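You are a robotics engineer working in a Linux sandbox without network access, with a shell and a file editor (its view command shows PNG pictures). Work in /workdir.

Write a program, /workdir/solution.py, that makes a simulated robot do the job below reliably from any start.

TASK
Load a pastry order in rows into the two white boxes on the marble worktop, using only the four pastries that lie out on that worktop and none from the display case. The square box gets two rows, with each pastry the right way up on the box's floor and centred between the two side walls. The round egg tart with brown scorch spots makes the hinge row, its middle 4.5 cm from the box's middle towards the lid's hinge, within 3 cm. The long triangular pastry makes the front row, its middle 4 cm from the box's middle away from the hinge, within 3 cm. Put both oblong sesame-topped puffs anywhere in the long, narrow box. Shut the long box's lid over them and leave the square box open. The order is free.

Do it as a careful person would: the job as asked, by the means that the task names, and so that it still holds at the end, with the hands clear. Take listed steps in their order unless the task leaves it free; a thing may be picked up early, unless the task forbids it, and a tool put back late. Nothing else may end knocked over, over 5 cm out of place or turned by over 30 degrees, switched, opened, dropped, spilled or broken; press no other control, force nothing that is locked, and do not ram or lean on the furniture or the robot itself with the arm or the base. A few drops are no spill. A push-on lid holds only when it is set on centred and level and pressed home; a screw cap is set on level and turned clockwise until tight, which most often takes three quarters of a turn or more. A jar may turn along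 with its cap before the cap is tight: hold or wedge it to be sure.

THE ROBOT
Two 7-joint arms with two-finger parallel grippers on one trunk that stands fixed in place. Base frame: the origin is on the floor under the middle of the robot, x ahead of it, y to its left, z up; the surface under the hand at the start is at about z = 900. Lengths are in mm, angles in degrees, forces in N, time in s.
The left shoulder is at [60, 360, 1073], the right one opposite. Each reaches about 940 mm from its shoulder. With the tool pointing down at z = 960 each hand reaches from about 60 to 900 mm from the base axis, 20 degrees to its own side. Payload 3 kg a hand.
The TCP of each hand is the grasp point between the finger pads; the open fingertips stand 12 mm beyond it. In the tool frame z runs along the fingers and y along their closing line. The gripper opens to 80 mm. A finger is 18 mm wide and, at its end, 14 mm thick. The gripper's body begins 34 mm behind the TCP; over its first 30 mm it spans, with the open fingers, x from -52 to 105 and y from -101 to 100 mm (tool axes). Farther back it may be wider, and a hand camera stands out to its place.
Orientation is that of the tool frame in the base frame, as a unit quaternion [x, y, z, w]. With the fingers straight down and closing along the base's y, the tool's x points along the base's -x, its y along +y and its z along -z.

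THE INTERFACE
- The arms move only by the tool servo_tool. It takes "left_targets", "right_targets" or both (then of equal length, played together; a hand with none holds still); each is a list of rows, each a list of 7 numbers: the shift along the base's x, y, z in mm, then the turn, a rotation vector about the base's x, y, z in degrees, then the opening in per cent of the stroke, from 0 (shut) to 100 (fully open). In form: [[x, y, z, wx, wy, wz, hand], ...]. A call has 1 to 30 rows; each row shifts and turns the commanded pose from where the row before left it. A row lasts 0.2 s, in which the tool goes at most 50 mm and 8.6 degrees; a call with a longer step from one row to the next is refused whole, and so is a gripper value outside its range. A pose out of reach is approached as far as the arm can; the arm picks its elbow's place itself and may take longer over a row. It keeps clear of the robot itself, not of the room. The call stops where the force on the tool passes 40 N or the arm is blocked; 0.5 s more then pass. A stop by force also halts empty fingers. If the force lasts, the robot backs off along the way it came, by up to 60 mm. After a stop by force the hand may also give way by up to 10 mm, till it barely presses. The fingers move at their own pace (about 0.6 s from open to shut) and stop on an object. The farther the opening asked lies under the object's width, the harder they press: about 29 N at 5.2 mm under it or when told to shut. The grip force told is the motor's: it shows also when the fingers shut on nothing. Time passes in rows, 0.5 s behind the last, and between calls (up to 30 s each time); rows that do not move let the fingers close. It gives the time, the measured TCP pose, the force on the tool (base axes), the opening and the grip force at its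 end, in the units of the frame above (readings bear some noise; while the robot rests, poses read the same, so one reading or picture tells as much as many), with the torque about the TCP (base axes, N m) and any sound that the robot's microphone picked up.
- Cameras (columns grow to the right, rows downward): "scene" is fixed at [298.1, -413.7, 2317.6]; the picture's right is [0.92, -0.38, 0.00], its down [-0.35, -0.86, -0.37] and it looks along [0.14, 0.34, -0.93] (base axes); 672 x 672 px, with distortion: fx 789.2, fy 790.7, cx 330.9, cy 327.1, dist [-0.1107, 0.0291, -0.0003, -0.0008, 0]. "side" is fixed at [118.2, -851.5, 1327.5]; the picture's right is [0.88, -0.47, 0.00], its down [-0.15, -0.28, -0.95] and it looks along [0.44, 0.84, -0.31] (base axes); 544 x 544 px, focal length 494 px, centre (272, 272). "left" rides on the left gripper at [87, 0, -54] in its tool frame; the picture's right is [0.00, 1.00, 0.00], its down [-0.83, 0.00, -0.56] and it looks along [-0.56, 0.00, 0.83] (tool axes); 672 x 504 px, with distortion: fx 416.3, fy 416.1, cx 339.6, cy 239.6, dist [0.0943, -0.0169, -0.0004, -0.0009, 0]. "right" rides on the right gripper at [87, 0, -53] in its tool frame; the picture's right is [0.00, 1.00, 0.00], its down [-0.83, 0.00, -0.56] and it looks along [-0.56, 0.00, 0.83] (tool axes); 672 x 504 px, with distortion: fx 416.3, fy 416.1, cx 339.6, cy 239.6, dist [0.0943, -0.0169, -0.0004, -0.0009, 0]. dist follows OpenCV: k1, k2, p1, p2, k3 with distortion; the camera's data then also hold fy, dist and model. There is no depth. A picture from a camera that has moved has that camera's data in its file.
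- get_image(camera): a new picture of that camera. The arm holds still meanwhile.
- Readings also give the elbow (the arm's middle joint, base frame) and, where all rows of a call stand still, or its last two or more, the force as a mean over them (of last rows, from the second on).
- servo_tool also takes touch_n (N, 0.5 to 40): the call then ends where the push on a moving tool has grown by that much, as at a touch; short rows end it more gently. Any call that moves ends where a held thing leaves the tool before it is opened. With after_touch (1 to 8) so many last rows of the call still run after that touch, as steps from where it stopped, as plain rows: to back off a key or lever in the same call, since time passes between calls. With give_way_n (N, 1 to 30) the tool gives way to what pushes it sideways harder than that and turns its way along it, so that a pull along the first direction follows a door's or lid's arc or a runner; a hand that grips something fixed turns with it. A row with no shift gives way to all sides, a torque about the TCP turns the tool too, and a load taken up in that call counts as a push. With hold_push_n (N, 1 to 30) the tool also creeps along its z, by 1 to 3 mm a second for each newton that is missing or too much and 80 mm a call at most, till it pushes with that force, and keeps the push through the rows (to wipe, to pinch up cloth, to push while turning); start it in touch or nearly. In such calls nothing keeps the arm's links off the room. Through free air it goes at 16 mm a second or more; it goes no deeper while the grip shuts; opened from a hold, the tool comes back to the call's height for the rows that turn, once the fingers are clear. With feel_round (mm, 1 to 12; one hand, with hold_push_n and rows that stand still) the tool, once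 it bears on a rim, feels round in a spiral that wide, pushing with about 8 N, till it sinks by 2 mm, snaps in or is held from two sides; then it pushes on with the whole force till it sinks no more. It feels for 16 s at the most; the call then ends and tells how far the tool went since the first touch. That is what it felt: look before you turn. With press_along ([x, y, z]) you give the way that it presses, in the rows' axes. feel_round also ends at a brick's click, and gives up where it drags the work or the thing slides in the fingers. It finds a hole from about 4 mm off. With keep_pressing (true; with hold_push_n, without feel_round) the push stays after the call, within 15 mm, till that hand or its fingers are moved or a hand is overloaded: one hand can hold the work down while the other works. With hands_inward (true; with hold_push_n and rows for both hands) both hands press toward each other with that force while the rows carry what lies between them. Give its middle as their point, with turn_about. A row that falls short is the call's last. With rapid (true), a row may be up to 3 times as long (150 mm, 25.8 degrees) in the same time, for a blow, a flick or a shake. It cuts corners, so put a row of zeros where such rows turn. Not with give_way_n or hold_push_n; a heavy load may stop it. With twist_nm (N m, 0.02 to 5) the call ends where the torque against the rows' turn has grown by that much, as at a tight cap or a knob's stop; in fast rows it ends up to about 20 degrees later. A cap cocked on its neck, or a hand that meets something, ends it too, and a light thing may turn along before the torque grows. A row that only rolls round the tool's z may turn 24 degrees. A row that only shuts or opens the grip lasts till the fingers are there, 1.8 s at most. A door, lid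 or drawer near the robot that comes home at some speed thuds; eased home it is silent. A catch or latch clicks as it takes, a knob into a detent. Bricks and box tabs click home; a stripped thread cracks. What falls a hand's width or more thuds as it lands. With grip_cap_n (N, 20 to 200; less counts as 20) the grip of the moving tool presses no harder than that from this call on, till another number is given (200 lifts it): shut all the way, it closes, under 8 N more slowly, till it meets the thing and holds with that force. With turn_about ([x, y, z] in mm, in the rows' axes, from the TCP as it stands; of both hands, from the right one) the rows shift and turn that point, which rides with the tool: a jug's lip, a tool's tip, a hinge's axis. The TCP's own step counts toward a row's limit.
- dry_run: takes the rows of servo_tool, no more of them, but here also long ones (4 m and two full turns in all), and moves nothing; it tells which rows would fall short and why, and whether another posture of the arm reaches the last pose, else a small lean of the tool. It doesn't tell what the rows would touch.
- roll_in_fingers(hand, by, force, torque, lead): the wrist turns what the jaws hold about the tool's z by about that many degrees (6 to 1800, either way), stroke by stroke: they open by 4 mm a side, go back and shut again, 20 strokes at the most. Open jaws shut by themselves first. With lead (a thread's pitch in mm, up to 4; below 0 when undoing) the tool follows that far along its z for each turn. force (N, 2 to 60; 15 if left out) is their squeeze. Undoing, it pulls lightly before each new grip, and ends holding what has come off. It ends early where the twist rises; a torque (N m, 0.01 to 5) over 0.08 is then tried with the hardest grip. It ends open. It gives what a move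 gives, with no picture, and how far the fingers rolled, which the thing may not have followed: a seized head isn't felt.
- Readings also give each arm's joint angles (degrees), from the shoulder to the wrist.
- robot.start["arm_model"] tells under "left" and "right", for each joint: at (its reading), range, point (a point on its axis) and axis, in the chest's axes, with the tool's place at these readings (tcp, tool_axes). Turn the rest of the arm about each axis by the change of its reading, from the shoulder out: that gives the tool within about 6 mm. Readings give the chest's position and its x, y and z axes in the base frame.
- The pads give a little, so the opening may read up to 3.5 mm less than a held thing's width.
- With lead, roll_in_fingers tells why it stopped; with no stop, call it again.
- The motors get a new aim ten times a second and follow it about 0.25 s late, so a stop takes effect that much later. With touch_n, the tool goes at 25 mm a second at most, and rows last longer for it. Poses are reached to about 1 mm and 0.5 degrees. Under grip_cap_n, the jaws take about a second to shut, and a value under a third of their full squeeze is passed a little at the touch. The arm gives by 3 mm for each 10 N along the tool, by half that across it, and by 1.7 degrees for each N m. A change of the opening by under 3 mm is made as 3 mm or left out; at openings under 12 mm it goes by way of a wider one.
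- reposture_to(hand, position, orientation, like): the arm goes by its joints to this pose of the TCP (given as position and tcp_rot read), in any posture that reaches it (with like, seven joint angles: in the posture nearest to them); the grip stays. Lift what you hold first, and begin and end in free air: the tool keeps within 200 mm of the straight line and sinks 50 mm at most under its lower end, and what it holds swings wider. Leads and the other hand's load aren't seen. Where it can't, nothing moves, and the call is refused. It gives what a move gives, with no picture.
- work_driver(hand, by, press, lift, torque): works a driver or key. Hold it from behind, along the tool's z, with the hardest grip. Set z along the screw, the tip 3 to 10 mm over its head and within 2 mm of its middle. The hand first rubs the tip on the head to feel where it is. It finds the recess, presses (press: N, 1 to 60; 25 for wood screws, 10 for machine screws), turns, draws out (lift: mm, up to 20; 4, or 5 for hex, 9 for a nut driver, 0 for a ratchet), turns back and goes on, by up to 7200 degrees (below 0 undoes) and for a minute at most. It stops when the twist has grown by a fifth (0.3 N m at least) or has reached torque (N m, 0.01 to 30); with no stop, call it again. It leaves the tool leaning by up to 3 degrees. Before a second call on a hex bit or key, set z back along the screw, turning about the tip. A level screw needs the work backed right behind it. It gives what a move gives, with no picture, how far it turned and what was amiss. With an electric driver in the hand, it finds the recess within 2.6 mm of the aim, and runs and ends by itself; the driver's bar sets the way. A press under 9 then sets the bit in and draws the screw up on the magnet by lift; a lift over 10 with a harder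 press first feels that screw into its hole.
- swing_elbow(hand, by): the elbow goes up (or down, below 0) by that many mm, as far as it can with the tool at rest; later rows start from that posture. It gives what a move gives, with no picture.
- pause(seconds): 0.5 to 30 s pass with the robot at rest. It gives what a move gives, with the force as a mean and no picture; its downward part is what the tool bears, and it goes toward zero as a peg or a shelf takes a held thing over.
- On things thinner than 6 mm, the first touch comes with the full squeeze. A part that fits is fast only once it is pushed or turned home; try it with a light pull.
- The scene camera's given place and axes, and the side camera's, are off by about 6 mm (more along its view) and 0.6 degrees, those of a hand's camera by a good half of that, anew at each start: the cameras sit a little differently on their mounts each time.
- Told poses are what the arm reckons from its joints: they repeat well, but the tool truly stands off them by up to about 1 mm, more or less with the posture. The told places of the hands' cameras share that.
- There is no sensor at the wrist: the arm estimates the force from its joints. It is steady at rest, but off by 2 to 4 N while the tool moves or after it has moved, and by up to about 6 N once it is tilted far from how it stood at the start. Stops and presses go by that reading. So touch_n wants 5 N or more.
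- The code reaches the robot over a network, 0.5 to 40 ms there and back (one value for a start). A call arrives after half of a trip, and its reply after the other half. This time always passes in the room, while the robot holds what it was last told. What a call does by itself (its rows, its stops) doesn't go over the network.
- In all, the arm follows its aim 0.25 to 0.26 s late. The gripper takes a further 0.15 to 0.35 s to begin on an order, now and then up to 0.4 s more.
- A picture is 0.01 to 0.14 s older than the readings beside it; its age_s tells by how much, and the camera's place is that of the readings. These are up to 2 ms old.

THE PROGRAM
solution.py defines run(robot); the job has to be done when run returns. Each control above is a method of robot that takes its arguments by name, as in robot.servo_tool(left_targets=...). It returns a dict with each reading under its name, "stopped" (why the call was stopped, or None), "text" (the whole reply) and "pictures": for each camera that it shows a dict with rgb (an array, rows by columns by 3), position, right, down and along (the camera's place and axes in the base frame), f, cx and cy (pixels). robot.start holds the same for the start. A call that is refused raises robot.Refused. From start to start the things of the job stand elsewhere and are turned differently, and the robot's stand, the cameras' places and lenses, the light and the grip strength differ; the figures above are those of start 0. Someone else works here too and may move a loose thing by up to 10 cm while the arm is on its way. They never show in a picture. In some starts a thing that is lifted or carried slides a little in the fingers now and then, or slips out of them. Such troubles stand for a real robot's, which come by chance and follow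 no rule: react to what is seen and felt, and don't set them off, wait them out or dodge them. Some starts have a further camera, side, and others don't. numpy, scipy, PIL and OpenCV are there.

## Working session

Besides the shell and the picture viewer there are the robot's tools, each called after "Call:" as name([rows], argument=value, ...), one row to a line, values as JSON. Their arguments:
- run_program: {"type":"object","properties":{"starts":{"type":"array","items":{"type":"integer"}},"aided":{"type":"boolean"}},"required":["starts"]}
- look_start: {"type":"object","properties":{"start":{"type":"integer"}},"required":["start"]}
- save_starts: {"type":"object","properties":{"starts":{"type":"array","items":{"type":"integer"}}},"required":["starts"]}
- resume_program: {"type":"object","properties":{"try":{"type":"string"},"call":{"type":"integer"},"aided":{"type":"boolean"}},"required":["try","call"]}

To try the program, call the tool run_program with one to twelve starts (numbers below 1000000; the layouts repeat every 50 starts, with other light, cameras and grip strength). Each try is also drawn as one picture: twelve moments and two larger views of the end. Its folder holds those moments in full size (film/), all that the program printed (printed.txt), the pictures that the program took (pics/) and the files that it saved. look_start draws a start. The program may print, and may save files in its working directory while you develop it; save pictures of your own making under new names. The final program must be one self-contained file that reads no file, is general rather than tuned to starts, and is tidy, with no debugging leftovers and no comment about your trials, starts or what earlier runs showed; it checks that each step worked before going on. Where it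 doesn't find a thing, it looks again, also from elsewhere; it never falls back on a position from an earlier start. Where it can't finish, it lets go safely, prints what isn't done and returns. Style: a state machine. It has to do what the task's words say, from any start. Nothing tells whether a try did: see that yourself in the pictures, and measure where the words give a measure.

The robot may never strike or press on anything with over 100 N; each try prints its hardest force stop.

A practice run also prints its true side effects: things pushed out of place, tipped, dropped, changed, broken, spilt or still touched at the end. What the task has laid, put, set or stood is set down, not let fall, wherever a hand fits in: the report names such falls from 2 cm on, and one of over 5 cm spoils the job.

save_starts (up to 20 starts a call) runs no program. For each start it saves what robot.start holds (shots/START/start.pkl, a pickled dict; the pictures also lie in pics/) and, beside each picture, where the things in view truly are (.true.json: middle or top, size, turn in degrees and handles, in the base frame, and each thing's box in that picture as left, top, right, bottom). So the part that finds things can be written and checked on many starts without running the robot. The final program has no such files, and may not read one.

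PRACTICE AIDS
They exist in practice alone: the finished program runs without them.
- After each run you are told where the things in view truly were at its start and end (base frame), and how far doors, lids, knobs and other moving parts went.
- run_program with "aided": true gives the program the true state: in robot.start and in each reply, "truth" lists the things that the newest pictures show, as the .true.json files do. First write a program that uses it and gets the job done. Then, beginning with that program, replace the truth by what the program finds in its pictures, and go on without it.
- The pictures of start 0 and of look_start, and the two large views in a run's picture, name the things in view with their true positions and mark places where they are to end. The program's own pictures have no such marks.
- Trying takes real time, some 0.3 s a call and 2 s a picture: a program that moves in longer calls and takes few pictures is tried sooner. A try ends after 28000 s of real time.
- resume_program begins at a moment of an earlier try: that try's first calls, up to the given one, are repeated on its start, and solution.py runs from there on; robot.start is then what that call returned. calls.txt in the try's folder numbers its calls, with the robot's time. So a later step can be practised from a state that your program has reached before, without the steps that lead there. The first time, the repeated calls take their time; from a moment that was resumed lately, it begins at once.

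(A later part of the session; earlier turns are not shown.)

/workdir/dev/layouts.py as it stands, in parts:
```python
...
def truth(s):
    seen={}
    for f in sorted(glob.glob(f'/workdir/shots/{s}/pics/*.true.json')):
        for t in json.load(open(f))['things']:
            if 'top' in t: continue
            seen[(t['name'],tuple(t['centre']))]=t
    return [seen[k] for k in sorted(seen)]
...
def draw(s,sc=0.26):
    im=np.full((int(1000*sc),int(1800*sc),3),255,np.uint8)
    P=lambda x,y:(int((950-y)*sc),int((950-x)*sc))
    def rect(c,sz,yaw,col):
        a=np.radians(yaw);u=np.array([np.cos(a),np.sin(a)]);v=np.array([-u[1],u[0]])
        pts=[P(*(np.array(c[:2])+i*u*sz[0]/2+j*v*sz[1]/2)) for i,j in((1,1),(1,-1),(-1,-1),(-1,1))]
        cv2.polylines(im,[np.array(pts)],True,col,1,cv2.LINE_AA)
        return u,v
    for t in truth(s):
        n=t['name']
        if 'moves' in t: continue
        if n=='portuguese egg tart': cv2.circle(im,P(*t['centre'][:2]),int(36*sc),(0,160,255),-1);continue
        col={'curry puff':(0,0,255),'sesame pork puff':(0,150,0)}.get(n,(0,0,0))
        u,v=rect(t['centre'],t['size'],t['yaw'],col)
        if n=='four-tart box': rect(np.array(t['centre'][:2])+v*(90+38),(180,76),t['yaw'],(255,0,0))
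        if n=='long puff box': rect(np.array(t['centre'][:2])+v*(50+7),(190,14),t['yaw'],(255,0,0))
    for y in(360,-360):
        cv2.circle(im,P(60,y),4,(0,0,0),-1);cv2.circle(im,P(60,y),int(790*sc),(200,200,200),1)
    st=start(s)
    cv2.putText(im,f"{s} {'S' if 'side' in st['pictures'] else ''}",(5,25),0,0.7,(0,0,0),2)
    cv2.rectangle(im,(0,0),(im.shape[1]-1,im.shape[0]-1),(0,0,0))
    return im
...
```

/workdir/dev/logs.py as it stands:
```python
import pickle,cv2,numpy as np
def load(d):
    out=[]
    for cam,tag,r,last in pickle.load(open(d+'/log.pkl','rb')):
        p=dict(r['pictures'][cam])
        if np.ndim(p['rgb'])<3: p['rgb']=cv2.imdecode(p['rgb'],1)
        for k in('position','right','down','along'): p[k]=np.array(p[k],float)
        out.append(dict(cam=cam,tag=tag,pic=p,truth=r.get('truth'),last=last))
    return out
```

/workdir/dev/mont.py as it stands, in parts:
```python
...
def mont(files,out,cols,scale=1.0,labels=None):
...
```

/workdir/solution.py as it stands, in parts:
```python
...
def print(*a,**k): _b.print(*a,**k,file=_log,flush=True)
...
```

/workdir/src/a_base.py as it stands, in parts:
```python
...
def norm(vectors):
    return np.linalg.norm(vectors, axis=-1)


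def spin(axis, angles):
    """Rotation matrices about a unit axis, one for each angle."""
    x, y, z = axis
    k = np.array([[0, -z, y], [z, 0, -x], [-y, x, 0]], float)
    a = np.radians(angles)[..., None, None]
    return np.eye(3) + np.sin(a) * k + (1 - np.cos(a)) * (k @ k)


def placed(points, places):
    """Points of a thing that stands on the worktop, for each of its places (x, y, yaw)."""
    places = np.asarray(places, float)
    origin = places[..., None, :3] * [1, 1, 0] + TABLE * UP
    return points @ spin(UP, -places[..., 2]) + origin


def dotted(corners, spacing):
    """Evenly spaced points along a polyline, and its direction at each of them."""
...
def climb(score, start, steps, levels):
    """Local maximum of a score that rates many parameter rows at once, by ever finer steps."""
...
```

```bash
cd /workdir && mkdir -p data && for d in runs/012_* runs/013_* runs/011_start0; do mkdir -p data/$(basename $d); cp $d/log.pkl data/$(basename $d)/; done
cat > src/b_view.py <<'E'
# ---------------------------------------------------------------- pictures

# Outline of one dark finger pad as the hand's camera sees it (tool frame, jaws fully open).
PAD = np.array([(9, -48.5, 9.9), (9, -38.0, 9.5), (0, -38.6, 10.8), (-4, -38.5, 9.7),
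                (-9, -39.8, 6.9), (-6, -38.6, -0.1), (-9, -39.9, -4.7), (-9, -48.2, -4.9),
                (9, -47.7, -5.4), (9, -48.8, -5.1), (9, -48.5, 9.9)])


def sample(image, pixels):
    """Bilinear readings of an image; zero outside it."""
    flat = pixels.reshape(-1, 2)
    grid = np.zeros((-(-len(flat) // 512) * 512, 2), np.float32)
    grid[:len(flat)] = flat
    values = cv2.remap(image, grid.reshape(-1, 512, 2), None, cv2.INTER_LINEAR)
    return values.reshape(len(grid), -1)[:len(flat)].reshape(pixels.shape[:-1] + image.shape[2:])


class View:
    """A picture from a hand's camera, with the pose and opening that the hand had."""

    def __init__(self, picture, tcp, axes, gap, mount):
        self.rgb = picture["rgb"]
        self.tcp, self.axes, self.gap, self.mount = tcp, axes, gap, mount
        self.told = np.array(picture["position"], float)
        self.frame = np.array([picture["right"], picture["down"], picture["along"]], float)
        self.focal = np.array([picture["f"], picture.get("fy", picture["f"])], float)
        self.centre = np.array([picture["cx"], picture["cy"]], float)
        self.dist = np.array(picture.get("dist", [0] * 5), float)
        self.shade = np.log(self.rgb.astype(np.float32).mean(2) + 12)
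        self.slopes = {}

    @property
    def eye(self):
        return self.told + self.axes @ self.mount

    def pixel(self, points):
        x, y, depth = np.moveaxis((points - self.eye) @ self.frame.T, -1, 0)
        depth = np.maximum(depth, 1e-3)
        x, y = x / depth, y / depth
        k1, k2, p1, p2, k3 = self.dist
        r = np.minimum(x * x + y * y, 2.0)
        gain = 1 + r * (k1 + r * (k2 + r * k3)) + np.clip(2 * (p1 * y + p2 * x), -0.1, 0.1)
        return np.stack([x * gain + p2 * r, y * gain + p1 * r], -1) * self.focal + self.centre

    def ground(self, pixels, z):
        """Where the pixels' rays meet the level z."""
        flat = (np.asarray(pixels, float).reshape(-1, 1, 2) - self.centre) / self.focal
        rays = cv2.undistortPoints(flat, np.eye(3), self.dist)[:, 0] @ self.frame[:2] + self.frame[2]
        return self.eye + rays * ((z - self.eye[2]) / np.minimum(rays[:, 2], -1e-3))[:, None]

    def slope(self, blur):
        """Gradient of the log brightness, scaled so that a step reads as its height."""
        if blur not in self.slopes:
            soft = cv2.GaussianBlur(self.shade, (0, 0), blur)
            self.slopes[blur] = np.dstack(np.gradient(soft)[::-1]) * np.float32(2.5 * math.hypot(blur, 1))
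        return self.slopes[blur]

    def edge(self, points, directions, blur):
        """The points' pixels, and the step in brightness across and along their lines."""
        pixels = self.pixel(points)
        way = self.pixel(points + directions * 0.2) - pixels
        way /= norm(way)[..., None] + 1e-9
        slope = sample(self.slope(blur), pixels)
        return pixels, slope[..., 0] * way[..., 1] - slope[..., 1] * way[..., 0], (slope * way).sum(-1)


def calibrate(views):
    """How far the camera sits off its told place, from where the finger pads appear."""
    def score(shifts, blur):
        total = 0
        for view in views:
            points, ways = dotted(PAD + [0, 40 - view.gap / 2, 0], blur)
            points = np.vstack([points, points * [1, -1, 1]]) - shifts[:, None] + view.mount
            ways = np.vstack([ways, ways * [-1, 1, -1]])
            _, across, _ = view.edge(points @ view.axes.T + view.tcp, ways @ view.axes.T, blur)
            total = total + np.tanh(across / 1.2).mean(1) / len(views)
        return total

    grid = np.array(list(itertools.product(np.arange(-14, 14.1, 2), repeat=3)))
    start, _ = climb(lambda s: score(s, 4.0), grid[score(grid, 4.0).argmax()], [1] * 3, 2)
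    return climb(lambda s: score(s, 1.0), start, [0.5] * 3, 4)


E
cat > dev/env.py <<'E'
import sys,glob,time;sys.path.insert(0,'/workdir/dev')
for f in sorted(glob.glob('/workdir/src/*.py')): exec(compile(open(f).read(),f,'exec'))
from logs import load;from layouts import start,truth;from mont import mont
np.set_printoptions(precision=2,suppress=True,linewidth=170)
cv2.setNumThreads(1)
def mkview(l,mount):
    h=l['cam'];la=l['last']
    v=View(l['pic'],np.array(la[h+'_position']),Rotation.from_quat(la[h+'_tcp_rot']).as_matrix(),la[h+'_finger_gap'],mount);v.tag=l['tag'];v.hand=h;v.truth=l['truth'];return v
def views(d,cal=True):
    M={h:np.zeros(3) for h in HANDS}
    V=[mkview(l,M[l['cam']]) for l in load(d) if l['cam'] in HANDS]
    for h in HANDS:
        W=[v for v in V if v.hand==h and v.gap>78][:3]
        if W and cal: M[h][:]=calibrate(W)[0]
    return V
def tplace(s,name): return [np.array(t['centre'][:2]+[t['yaw']]) for t in truth(s) if t['name']==name]
DIRS={int(d.split('start')[1]):d for d in sorted(glob.glob('/workdir/data/01[23]*'))}
def show(v,gamma=0.8): return np.ascontiguousarray((255*(v.rgb[:,:,::-1]/255)**gamma).astype(np.uint8))
E
python3 - <<'E'
exec(open('dev/env.py').read())
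ims=[]
for s in(13,):
    V=views(DIRS[s]);print([v.mount for v in V[:2]])
    for v in V:
        if 'box' not in v.tag: continue
        L,W,H,a=(90,90,50,115) if 'four' in v.tag else (95,50,52,98)
        d=np.array([0,-math.cos(math.radians(a)),math.sin(math.radians(a))]);n=np.array([0,-d[2],d[1]]);h=np.array([0,W,H+1]);X=np.array([L,0,0])
        lines=[[(-L,-W,H),(L,-W,H),(L,W,H),(-L,W,H),(-L,-W,H)],[(-L,-W,0),(L,-W,0),(L,W,0),(-L,W,0),(-L,-W,0)],[h-X,h-X+d*2*W,h+X+d*2*W,h+X]]
        im=cv2.resize(show(v),None,fx=2,fy=2,interpolation=cv2.INTER_CUBIC)
        for l in lines:
            for p in v.pixel(placed(dotted(l,8)[0],tplace(s,v.tag)[0])): cv2.circle(im,(int(round(p[0]*2+.5)),int(round(p[1]*2+.5))),1,(0,0,255),-1)
        ims.append(im[100:950,200:1140])
mont([ims[i] for i in (0,1,3,5)],'dev/m1.png',2)
E
```

```text
[array([ 2.25,  3.75, -1.62]), array([-2.38,  0.81,  4.94])]Traceback (most recent call last):
  File "<stdin>", line 14, in <module>
IndexError: list index out of range
```

View /workdir/dev/m1.png

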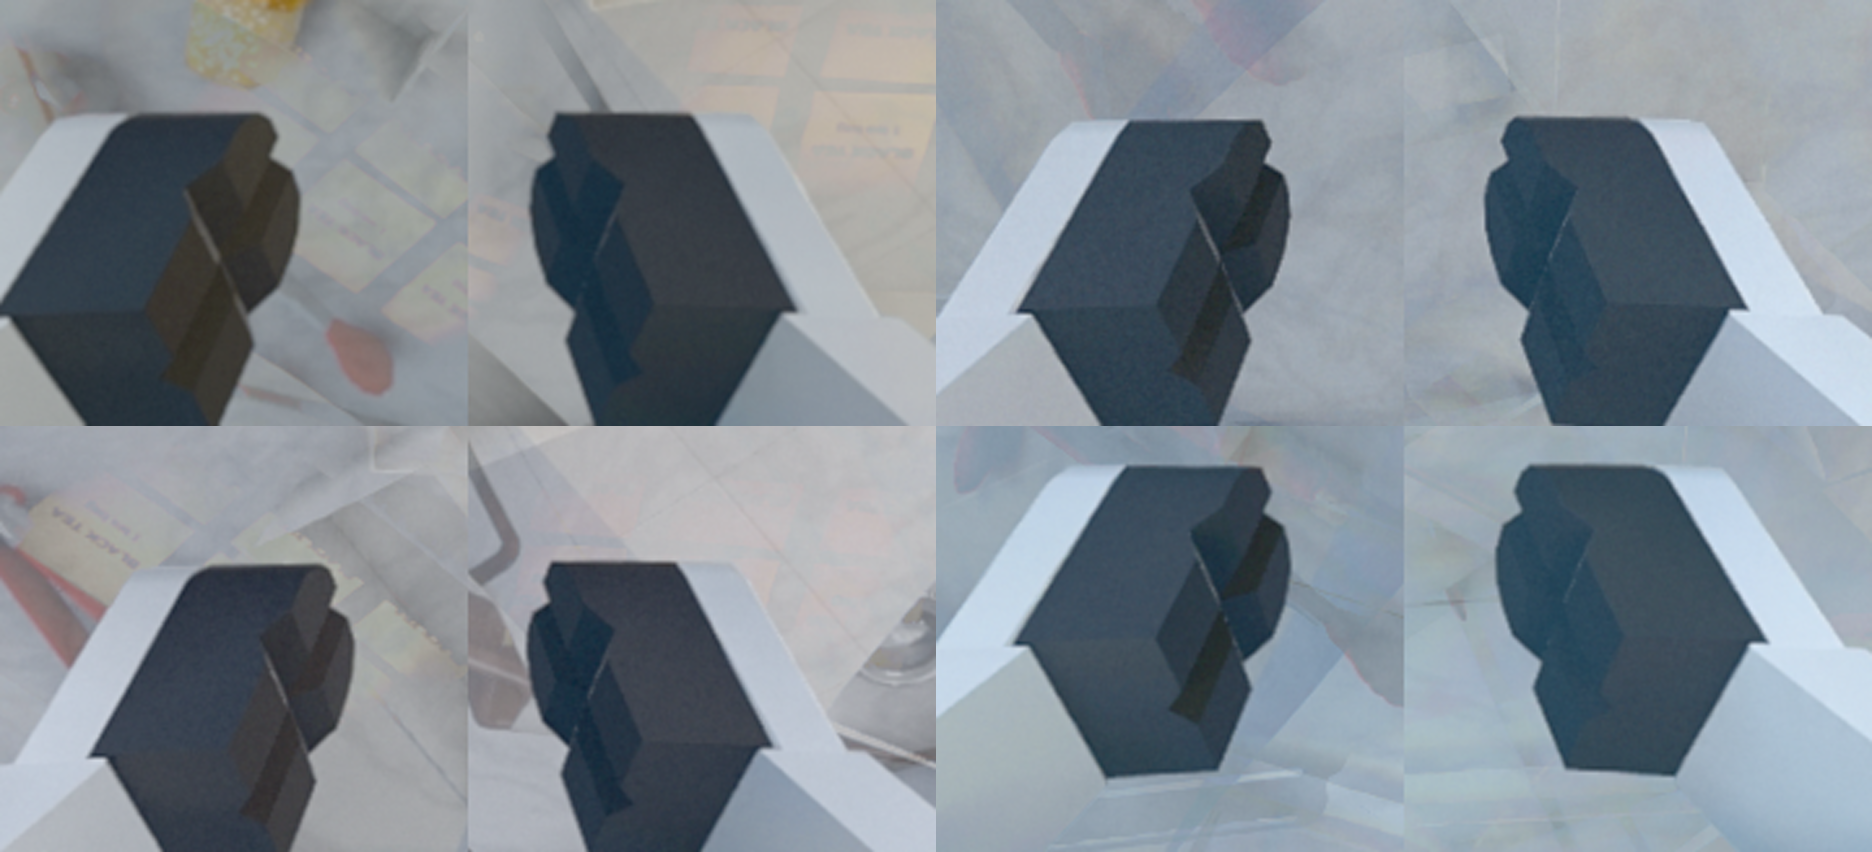

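```bash
cd /workdir && grep -h refus runs/013*/out.txt | sort | uniq -c; cat > /tmp/a.py <<'E'
exec(open('dev/env.py').read())
ims=[]
for s in(31,):
    V=views(DIRS[s]);print([v.mount for v in V[:2]])
    for v in V:
        if 'box' not in v.tag: continue
        L,W,H,a=(90,90,50,115) if 'four' in v.tag else (95,50,52,98)
        d=np.array([0,-math.cos(math.radians(a)),math.sin(math.radians(a))]);n=np.array([0,-d[2],d[1]]);h=np.array([0,W,H+1]);X=np.array([L,0,0])
        lines=[[(-L,-W,H),(L,-W,H),(L,W,H),(-L,W,H),(-L,-W,H)],[(-L,-W,0),(L,-W,0),(L,W,0),(-L,W,0),(-L,-W,0)],[h-X,h-X+d*2*W,h+X+d*2*W,h+X]]
        im=cv2.resize(show(v),None,fx=2,fy=2,interpolation=cv2.INTER_CUBIC)
        for l in lines:
            for p in v.pixel(placed(dotted(l,8)[0],tplace(s,v.tag)[0])): cv2.circle(im,(int(round(p[0]*2+.5)),int(round(p[1]*2+.5))),1,(0,0,255),-1)
        ims.append(im[100:950,200:1140])
mont([ims[i] for i in (0,1,3,-1)],'dev/m1.png',2,0.9)
E
python3 /tmp/a.py
```

```text
     12 refused it found no way there; nothing moved
[array([ 0.56, -2.44, -2.62]), array([-4.44,  0.62,  2.44])]
```

View /workdir/dev/m1.png

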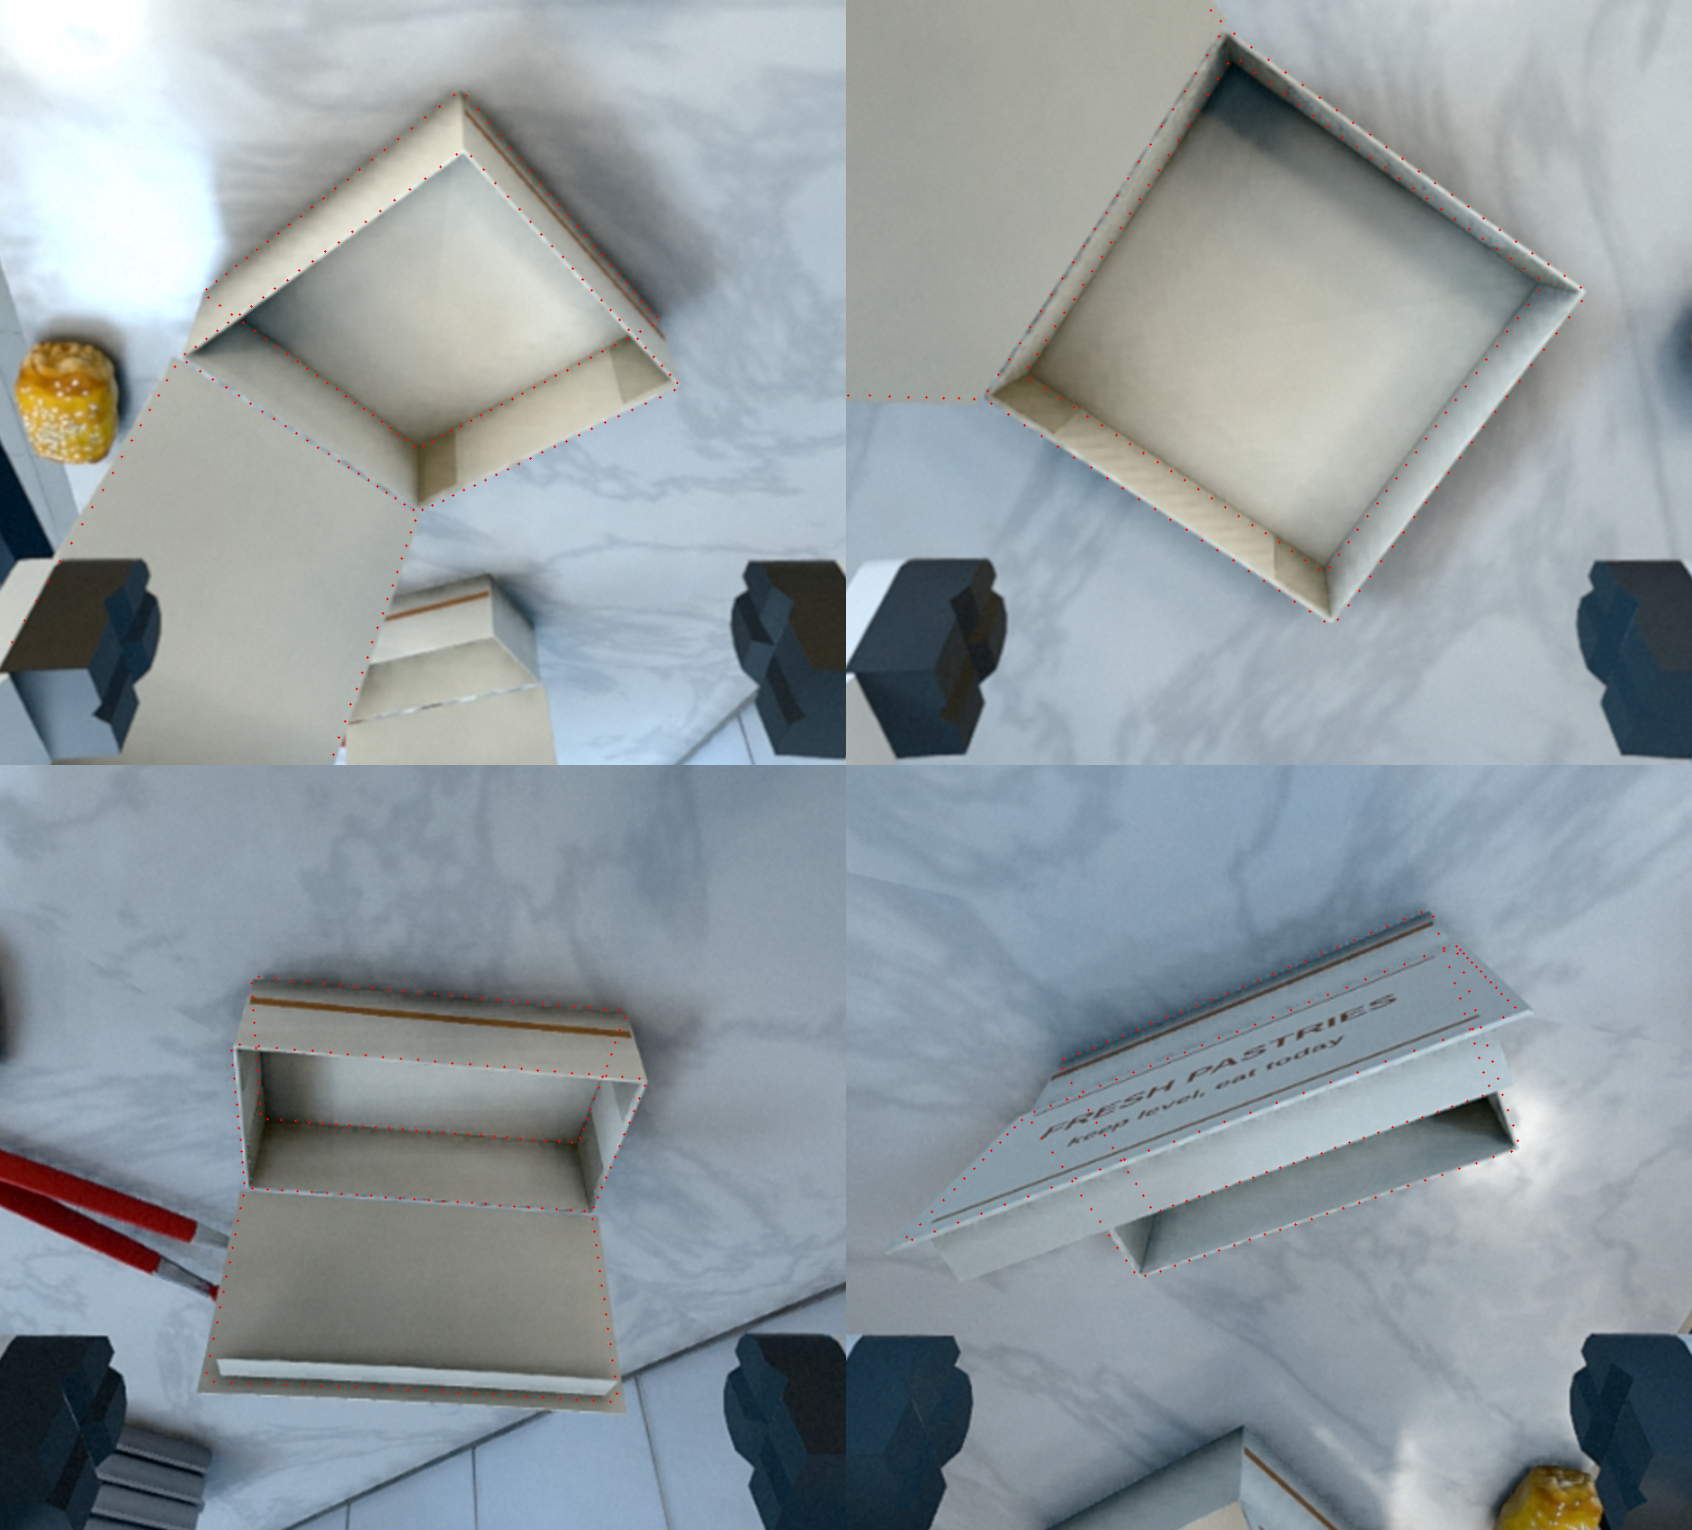

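```bash
cd /workdir && cat > /tmp/a.py <<'E'
exec(open('dev/env.py').read())
import pickle
def geom(g):
    L,W,H=g['L'],g['W'],g['H'];a=g['a']
    d=np.array([0,-math.cos(math.radians(a)),math.sin(math.radians(a))]);n=np.array([0,-d[2],d[1]]);h=np.array([0,W,H+1]);X=np.array([1.,0,0])
    C=[np.array(c,float) for c in((-L,-W,0),(L,-W,0),(L,W,0),(-L,W,0),(-L,-W,0))]
    P=[(a_,b-a_,UP*H) for a_,b in zip(C,C[1:])]
    P.append((h-X*g['LL']+n*g['ln'],X*2*g['LL'],d*g['LD']));P.append((h-X*g['FL']+d*g['FD']+n*g['ln'],X*2*g['FL'],n*g['FH']))
    return P
def wire(P,sp=6,sel=None):
    out=[dotted([o,o+b,o+a+b,o+a] if i>3 else [o+a,o,o+b,o+a+b],sp) if sel is None else None for i,(o,a,b) in enumerate(P)]
    return np.vstack([o[0] for o in out]),np.vstack([o[1] for o in out])
def wire_n(P,n=16):
    pts=[];ds=[];t=(np.arange(n)+.5)[:,None]/n
    for i,(o,a,b) in enumerate(P):
        c=[o,o+b,o+a+b,o+a] if i>3 else [o+b,o+a+b]
        for p,q in zip(c,c[1:]): pts.append(p+(q-p)*t);ds.append(np.tile((q-p)/norm(q-p),(n,1)))
    return np.vstack(pts),np.vstack(ds)
def visible(P,pts,eye):
    ok=np.ones(len(pts),bool);ray=eye-pts
    for o,a,b in P:
        n=np.cross(a,b);t=((o-pts)@n)/(ray@n);hit=pts+ray*t[:,None]-o;u=hit@a/(a@a);w=hit@b/(b@b)
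        ok&=~((t*norm(ray)>2)&(t<1)&(u>0)&(u<1)&(w>0)&(w<1))
    return ok
def sc(v,g,places,blur,vis=None):
    P=geom(g);pts,ds=wire_n(P);pl=places[0]
    if vis is None:
        eye=(v.eye-[pl[0],pl[1],TABLE])@spin(UP,pl[2]);px=v.pixel(placed(pts,pl))
        vis=visible(P,pts,eye)&(px>3).all(1)&(px<[668,500]).all(1)&~((px[:,1]>350)&(abs(px[:,0]-340)>150))
    Q=placed(pts[vis],places[:,:3])+places[:,3,None,None]*UP
    _,a,b=v.edge(Q,ds[vis]@spin(UP,-places[:,2]),blur)
    return np.sqrt(np.clip(abs(a)-abs(b),0,0.5)).mean(1),vis
G={'four-tart box':dict(L=90,W=90,H=50,a=115,LL=92,LD=183,FL=86,FD=177,FH=20,ln=0),'long puff box':dict(L=95,W=50,H=52,a=98,LL=97,LD=103,FL=91,FD=97,FH=20,ln=0)}
ALL=[]
for s,d in DIRS.items():
    for v in views(d):
        if 'box' in v.tag: v.s=s;v.true=tplace(s,v.tag)[0];v.place=np.r_[v.true,0];v.rgb=None;ALL.append(v)
for name,g in G.items():
    V=[v for v in ALL if v.tag==name]
    for it in range(3):
        for v in V:
            for blur,st,lv in(((3,1.5,2),) if it==0 else ())+((1,.5,3),):
                vis=sc(v,g,v.place[None],blur)[1];v.place,v.val=climb(lambda p:sc(v,g,p,blur,vis)[0],v.place,[st,st,st/2,st],lv);v.vis=vis
            v.slopes.pop(3,None)
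        for k in('LL','LD','FL','FD','FH','ln','a'):
            ds=np.arange(-4,4.1,.25);f=[np.mean([sc(v,{**g,k:g[k]+d},v.place[None],1,v.vis)[0][0] for v in V]) for d in ds];g[k]+=ds[np.argmax(f)]
        print(name,{k:float(x) for k,x in g.items()},max(f))
    E=np.array([np.r_[np.r_[v.place[:2]-v.true[:2],v.place[3]]@v.axes,v.place[2]-v.true[2],v.place[3],v.val] for v in V]);print('tool-frame err mean',E.mean(0),'std',E.std(0))
    for h in HANDS: print(h,E[[v.hand==h for v in V]].mean(0))
    for k in 'LWH':
        ds=np.arange(-3,3.1,.5);print(k,np.array([np.mean([sc(v,{**g,k:g[k]+d},v.place[None],0.6,v.vis&(np.arange(160)<64))[0][0] for v in V]) for d in ds]))
E
time python3 /tmp/a.py
```

```text
four-tart box {'L': 90.0, 'W': 90.0, 'H': 50.0, 'a': 115.0, 'LL': 92.75, 'LD': 185.5, 'FL': 86.0, 'FD': 177.0, 'FH': 20.0, 'ln': 0.0} 0.4750777153991614
four-tart box {'L': 90.0, 'W': 90.0, 'H': 50.0, 'a': 115.0, 'LL': 93.0, 'LD': 185.5, 'FL': 86.0, 'FD': 177.0, 'FH': 20.0, 'ln': 0.0} 0.4828616937764415
four-tart box {'L': 90.0, 'W': 90.0, 'H': 50.0, 'a': 115.0, 'LL': 93.0, 'LD': 185.5, 'FL': 86.0, 'FD': 177.0, 'FH': 20.0, 'ln': 0.0} 0.48470952538232454
tool-frame err mean [-1.76  0.21  2.79 -0.22 -3.1   0.48] std [3.01 2.15 2.75 0.53 3.2  0.08]
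left [-1.76  0.21  2.79 -0.22 -3.1   0.48]
right [nan nan nan nan nan nan]
L [0.4  0.4  0.42 0.45 0.49 0.52 0.53 0.48 0.41 0.38 0.36 0.34 0.32]
W [0.44 0.45 0.45 0.44 0.45 0.5  0.53 0.52 0.46 0.42 0.4  0.39 0.37]
H [0.4  0.42 0.44 0.47 0.5  0.52 0.53 0.52 0.49 0.44 0.41 0.37 0.34]
long puff box {'L': 95.0, 'W': 50.0, 'H': 52.0, 'a': 98.0, 'LL': 97.5, 'LD': 103.5, 'FL': 91.0, 'FD': 97.0, 'FH': 20.25, 'ln': 0.0} 0.4217306686611957
long puff box {'L': 95.0, 'W': 50.0, 'H': 52.0, 'a': 98.0, 'LL': 98.25, 'LD': 103.75, 'FL': 90.75, 'FD': 97.0, 'FH': 20.5, 'ln': 0.0} 0.43308928804395475
long puff box {'L': 95.0, 'W': 50.0, 'H': 52.0, 'a': 98.0, 'LL': 98.75, 'LD': 104.0, 'FL': 90.5, 'FD': 97.0, 'FH': 20.5, 'ln': 0.0} 0.44739947700422195
tool-frame err mean [-2.75 -0.25  3.6  -0.11 -3.66  0.44] std [1.63 1.56 2.23 0.58 2.27 0.1 ]
left [-2.86  0.12  3.37 -0.31 -3.39  0.47]
right [-2.71 -0.38  3.69 -0.04 -3.76  0.43]
L [0.37 0.39 0.41 0.42 0.43 0.46 0.47 0.44 0.41 0.38 0.35 0.33 0.31]
W [0.39 0.4  0.41 0.42 0.42 0.45 0.47 0.45 0.42 0.37 0.35 0.33 0.32]
H [0.39 0.4  0.41 0.42 0.44 0.46 0.47 0.47 0.45 0.43 0.4  0.37 0.33]/tmp/a.py:49: RuntimeWarning: Mean of empty slice.
  for h in HANDS: print(h,E[[v.hand==h for v in V]].mean(0))
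numpy/_core/_methods.py:136: RuntimeWarning: invalid value encountered in divide
  ret = um.true_divide(

real	0m23.573s
user	0m23.056s
sys	0m0.716s
```

```bash
cd /workdir && python3 - <<'E'
import numpy as np,re
np.set_printoptions(precision=1,suppress=True)
P=np.array([(9, -48.5, 9.9), (9, -38.0, 9.5), (0, -38.6, 10.8), (-4, -38.5, 9.7),(-9, -39.8, 6.9), (-6, -38.6, -0.1), (-9, -39.9, -4.7), (-9, -48.2, -4.9),(9, -47.7, -5.4), (9, -48.8, -5.1)])
c=np.array([86.6,0,-53.]);r=P-c;c2=c+[2.3,0,-3.2];Q=c2+r*((P[:,0]-c2[0])/r[:,0])[:,None];print(Q)
E
cat > /tmp/b.py <<'E'
src=open('/tmp/a.py').read().split("for name,g in G.items():")[0]
exec(src)
rim=np.arange(160)<64
for s in DIRS:
  for name,g in G.items():
    V=[v for v in ALL if v.tag==name and v.s==s]
    o=[]
    for v in V:
        for blur,st,lv in((3,1.5,2),(1,.5,3),(.6,.25,2)):
            vis=sc(v,g,v.place[None],blur)[1]&rim
            A=np.eye(4);al=v.frame[2];A[3]=[al[0],al[1],0,al[2]];p0=v.place
            d,v.val=climb(lambda p:sc(v,g,p0+p@A,blur,vis)[0],np.zeros(4),[st,st,st/2,st*2],lv);v.place=p0+d@A
        o.append(np.r_[np.r_[v.place[:2]-v.true[:2],v.place[3]]@v.frame.T,v.val*10,vis.sum()].round(1))
    if V: print(s,name[:4],V[0].hand[0],V[0].mount,*o)
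E
python3 /tmp/b.py
```

```text
[[  9.  -49.9   8.6]
 [  9.  -39.1   8.2]
 [  0.  -39.6   9.3]
 [ -4.  -39.5   8.1]
 [ -9.  -40.8   5.1]
 [ -6.  -39.6  -2. ]
 [ -9.  -40.9  -6.7]
 [ -9.  -49.4  -6.9]
 [  9.  -49.1  -7.2]
 [  9.  -50.2  -6.9]]
17 long r [-8.44  0.81  2.12] [ 1.3  0.1  4.5  6.4 64. ] [-2.3 -0.5  7.3  5.9 64. ]
18 four l [ 0.38  2.62 -1.12] [ 4.4 -0.3  8.6  5.  64. ] [ 2.5  1.4  3.9  5.4 64. ]
18 long l [ 0.38  2.62 -1.12] [ 0.8  1.7  3.5  6.1 64. ] [ 2.8  0.1  8.8  6.1 59. ]
4 long r [-3.12 -2.31 -0.31] [-1.7 -0.4  4.1  6.3 64. ] [-3.2 -7.   7.3  4.3 48. ]
9 long r [-1.5   1.44  5.31] [-0.7 -1.9 11.6  5.3 43. ] [ 0.4  1.7  4.8  5.4 64. ]
1 four l [ 1.    0.38 -4.  ] [-6.9  0.  -2.2  4.  51. ] [ 0.3  5.4  6.9  5.7 64. ] [ 0.6  3.1  0.7  5.2 64. ]
1 long r [ 1.06 -3.12  1.19] [ 2.7  1.3 17.3  4.5 57. ] [-1.   1.1  4.2  6.1 44. ] [-3.  -0.1 11.2  5.8 52. ]
10 four l [ 3.   -1.31  1.88] [ 1.9 -1.3 -6.8  1.3 34. ] [-3.9  4.  12.1  6.1 64. ] [-3.7 -6.4 -0.6  5.5 64. ]
10 long l [ 3.   -1.31  1.88] [-0.6  0.5 13.8  4.8 64. ] [-1.5  1.4  3.2  6.6 48. ] [-1.3  1.7 18.7  2.8 45. ]
13 four l [ 2.25  3.75 -1.62] [-0.2  0.2  3.4  5.2 64. ] [-1.2 -0.2  3.5  6.5 64. ] [-3.4 -1.8  6.2  5.5 64. ]
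13 long r [-2.38  0.81  4.94] [-4.6  2.6 27.   2.5 64. ] [-2.9 -2.5 12.4  6.1 64. ]
15 four l [ 5.   -3.75 -4.38] [-2.8  0.3 10.8  4.5 47. ] [ 4.1  3.9 15.4  5.4 64. ] [-1.6  1.1  6.1  6.1 64. ]
15 long r [ 1.   -0.06 -0.56] [-1.2 -6.1 32.3  4.5 48. ] [ 0.6 -0.6  6.4  6.3 64. ]
19 four l [ 4.06 -7.5  -0.56] [ 1.   1.7 10.7  6.3 16. ] [ 2.1 -0.8  2.4  6.3 64. ] [ 1.6  0.1  2.8  5.9 64. ]
19 long l [ 4.06 -7.5  -0.56] [-1.  -1.7 13.6  5.8 51. ] [ 1.8 -1.1  3.8  6.8 64. ] [ 0.8  0.5  4.8  6.4 64. ]
2 four l [-8.38 -1.5   9.12] [-0.5 -0.8  4.2  5.5 64. ] [-1.3 -1.1  3.1  6.2 64. ] [-0.5 -1.4  4.5  5.9 48. ]
2 long l [-8.38 -1.5   9.12] [ 1.3 -2.5 16.3  1.  64. ] [-0.2 -2.2 11.5  4.2 40. ]
24 four l [ 6.   -3.81 -4.25] [ 3.9  0.7  3.2  5.2 64. ] [ 1.9  0.9  1.2  6.6 64. ] [-0.3 -1.4  4.   5.9 64. ]
24 long r [ 3.5  -2.12  0.12] [ 3.7 -0.9  4.2  4.  35. ] [-0.1  0.4  6.5  5.4 64. ]
31 four l [ 0.56 -2.44 -2.62] [ 1.2 -3.4 15.5  4.1 64. ] [ 1.4  5.5 16.9  5.9 64. ] [-1.5  0.   4.5  5.4 48. ]
31 long r [-4.44  0.62  2.44] [ 1.1  0.4  5.2  5.1 64. ] [-0.7  1.6  4.5  6.1 64. ] [ 0.1  0.9 14.8  5.3 40. ]
34 four l [ 0.19 -1.19  0.38] [ 5.7 -2.8  2.1  4.5 64. ] [-1.4 -2.3  4.9  4.8 56. ]
34 long r [-4.25  4.06  2.25] [-2.  -0.7  8.8  5.6 64. ] [-2.8 -0.4  6.7  5.7 64. ]
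37 four l [-0.75 -3.62  0.94] [ 1.6 -0.6  7.   5.3 64. ] [-3.  -0.7  3.6  5.8 64. ]
37 long r [-3.25  0.    6.12] [ 5.6  0.   1.3  3.4 59. ] [-1.  -1.8  3.7  6.5 64. ]
39 four l [ 4.88  0.   -4.56] [-0.2 -1.6  3.2  5.9 64. ] [-1.6 -1.2  2.8  6.4 64. ] [-2.3 -2.6  5.8  5.9 64. ]
39 long r [-6.31  2.5   2.88] [-3.  -0.5  8.3  1.3 64. ] [-2.8 -1.1  4.8  6.3 64. ] [-0.  -1.4 17.7  5.3 40. ]
6 four l [ 3.81  1.81 -8.19] [ 1.8  0.1  6.1  5.5 64. ] [-0.2  0.5  1.6  6.9 64. ] [-4.5 -0.2 10.9  5.8 64. ]
6 long r [-1.75  2.12  6.06] [-2.8  0.1 16.1  6.1 51. ] [-1.7 -0.1  5.4  6.7 64. ]
```

```bash
cd /workdir && python3 - <<'E'
s=open('src/b_view.py').read()
a=s.index('PAD = ');b=s.index('def sample')
s=s[:a]+'''PAD = np.array([(9, -49.8, 8.7), (9, -39.0, 8.3), (0, -39.5, 9.4), (-4, -39.4, 8.2),
                (-9, -40.7, 5.3), (-6, -39.5, -1.8), (-9, -40.8, -6.5), (-9, -49.3, -6.7),
                (9, -49.0, -7.0), (9, -50.1, -6.7), (9, -49.8, 8.7)])


'''+s[b:]
open('src/b_view.py','w').write(s)
E
cat >> /tmp/b.py <<'E'
for name,g in G.items():
    V=[v for v in ALL if v.tag==name and v.val>.55]
    for it in range(3):
        for v in V: v.vis=sc(v,g,v.place[None],1)[1]
        for k in('LL','LD','FL','FD','FH','ln','a'):
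            ds=np.arange(-4,4.1,.25);f=[np.mean([sc(v,{**g,k:g[k]+d},v.place[None],1,v.vis)[0][0] for v in V]) for d in ds];g[k]+=ds[np.argmax(f)]
        print(name,len(V),{k:float(x) for k,x in g.items()},max(f))
        for v in V:
            A=np.eye(4);al=v.frame[2];A[3]=[al[0],al[1],0,al[2]];p0=v.place
            d,_=climb(lambda p:sc(v,g,p0+p@A,1,v.vis)[0],np.zeros(4),[.25,.25,.12,.5],2);v.place=p0+d@A
E
python3 /tmp/b.py | tail -6
```

```text
four-tart box 21 {'L': 90.0, 'W': 90.0, 'H': 50.0, 'a': 115.0, 'LL': 93.75, 'LD': 185.25, 'FL': 84.5, 'FD': 175.25, 'FH': 20.0, 'ln': 0.0} 0.48428653875596955
four-tart box 21 {'L': 90.0, 'W': 90.0, 'H': 50.0, 'a': 115.0, 'LL': 93.75, 'LD': 185.25, 'FL': 84.5, 'FD': 175.25, 'FH': 20.0, 'ln': 0.0} 0.4949800869267681
four-tart box 21 {'L': 90.0, 'W': 90.0, 'H': 50.0, 'a': 115.0, 'LL': 93.75, 'LD': 185.25, 'FL': 84.5, 'FD': 175.25, 'FH': 20.0, 'ln': 0.0} 0.4951051511891933
long puff box 20 {'L': 95.0, 'W': 50.0, 'H': 52.0, 'a': 98.0, 'LL': 99.25, 'LD': 104.0, 'FL': 90.25, 'FD': 97.75, 'FH': 20.25, 'ln': -0.25} 0.4286788955137566
long puff box 20 {'L': 95.0, 'W': 50.0, 'H': 52.0, 'a': 98.0, 'LL': 99.25, 'LD': 104.0, 'FL': 90.25, 'FD': 97.75, 'FH': 20.5, 'ln': -0.25} 0.47009801856982997
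long puff box 20 {'L': 95.0, 'W': 50.0, 'H': 52.0, 'a': 98.0, 'LL': 99.25, 'LD': 104.25, 'FL': 90.25, 'FD': 97.75, 'FH': 20.5, 'ln': -0.25} 0.4699441836308833
```

```bash
cd /workdir && cat > /tmp/c.py <<'E'
exec(open('dev/env.py').read())
ims=[]
for s in (1,2,6,10,13,15,19,24,31,34,37,39):
    for v in views(DIRS[s],False):
        if 'box' in v.tag or 'survey' in v.tag: continue
        ims.append(v.rgb[130:350,220:460,::-1].copy())
print(len(ims));mont(ims,'dev/m1.png',8)
E
python3 /tmp/c.py
```

```text
45
```

View /workdir/dev/m1.png

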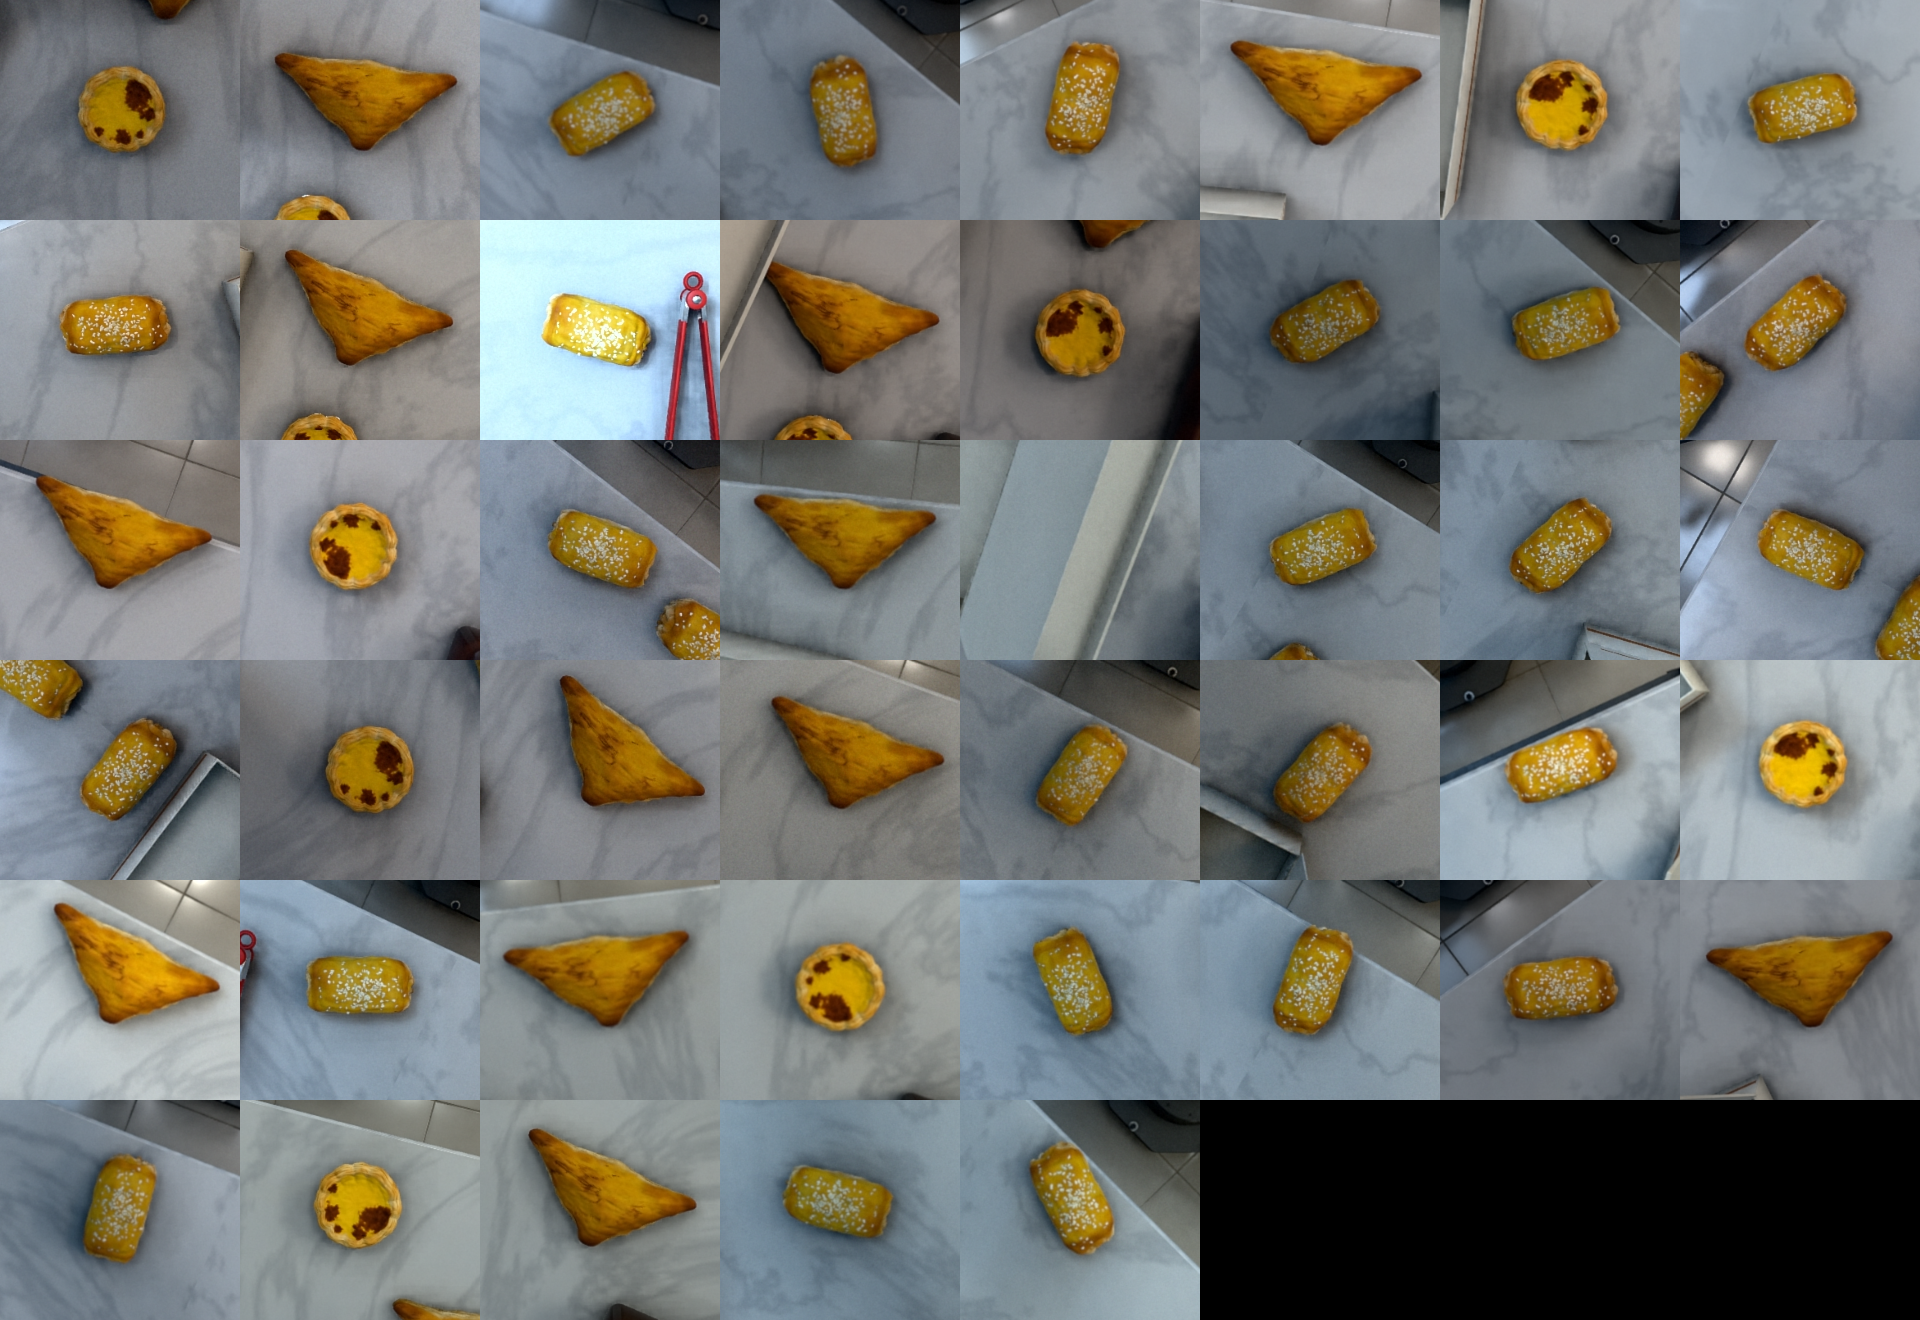

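```bash
cd /workdir && cat > /tmp/c.py <<'E'
exec(open('dev/env.py').read())
ims=[]
X,Y=np.meshgrid(np.arange(1150,100,-3.),np.arange(950,-900,-3.),indexing='ij');P=np.stack([X,Y,X*0+900],-1)
for s in (17,9,6,10,19,24,34,37,39):
    acc=np.zeros(X.shape+(3,));best=np.full(X.shape,1e9)
    for v in views(DIRS[s],False):
        px=v.pixel(P);ok=(px>3).all(-1)&(px<[668,500]).all(-1)&~((px[...,1]>345)&(abs(px[...,0]-340)>150))
        d=norm((P-v.eye)[...,:2])/(v.eye[2]-900)+('survey' not in v.tag)*.5;ok&=d<best;best[ok]=d[ok];acc[ok]=sample(show(v),px)[ok]
    im=acc.astype(np.uint8)
    for x in range(200,1150,100): im[int((1150-x)/3),::4]=(0,255,0);cv2.putText(im,str(x),(0,int((1150-x)/3)),0,.4,(0,0,255))
    cv2.putText(im,str(s),(560,30),0,.8,(0,255,0),2);ims.append(im)
mont(ims,'dev/m1.png',3)
E
python3 /tmp/c.py
```

```text
(no output)
```

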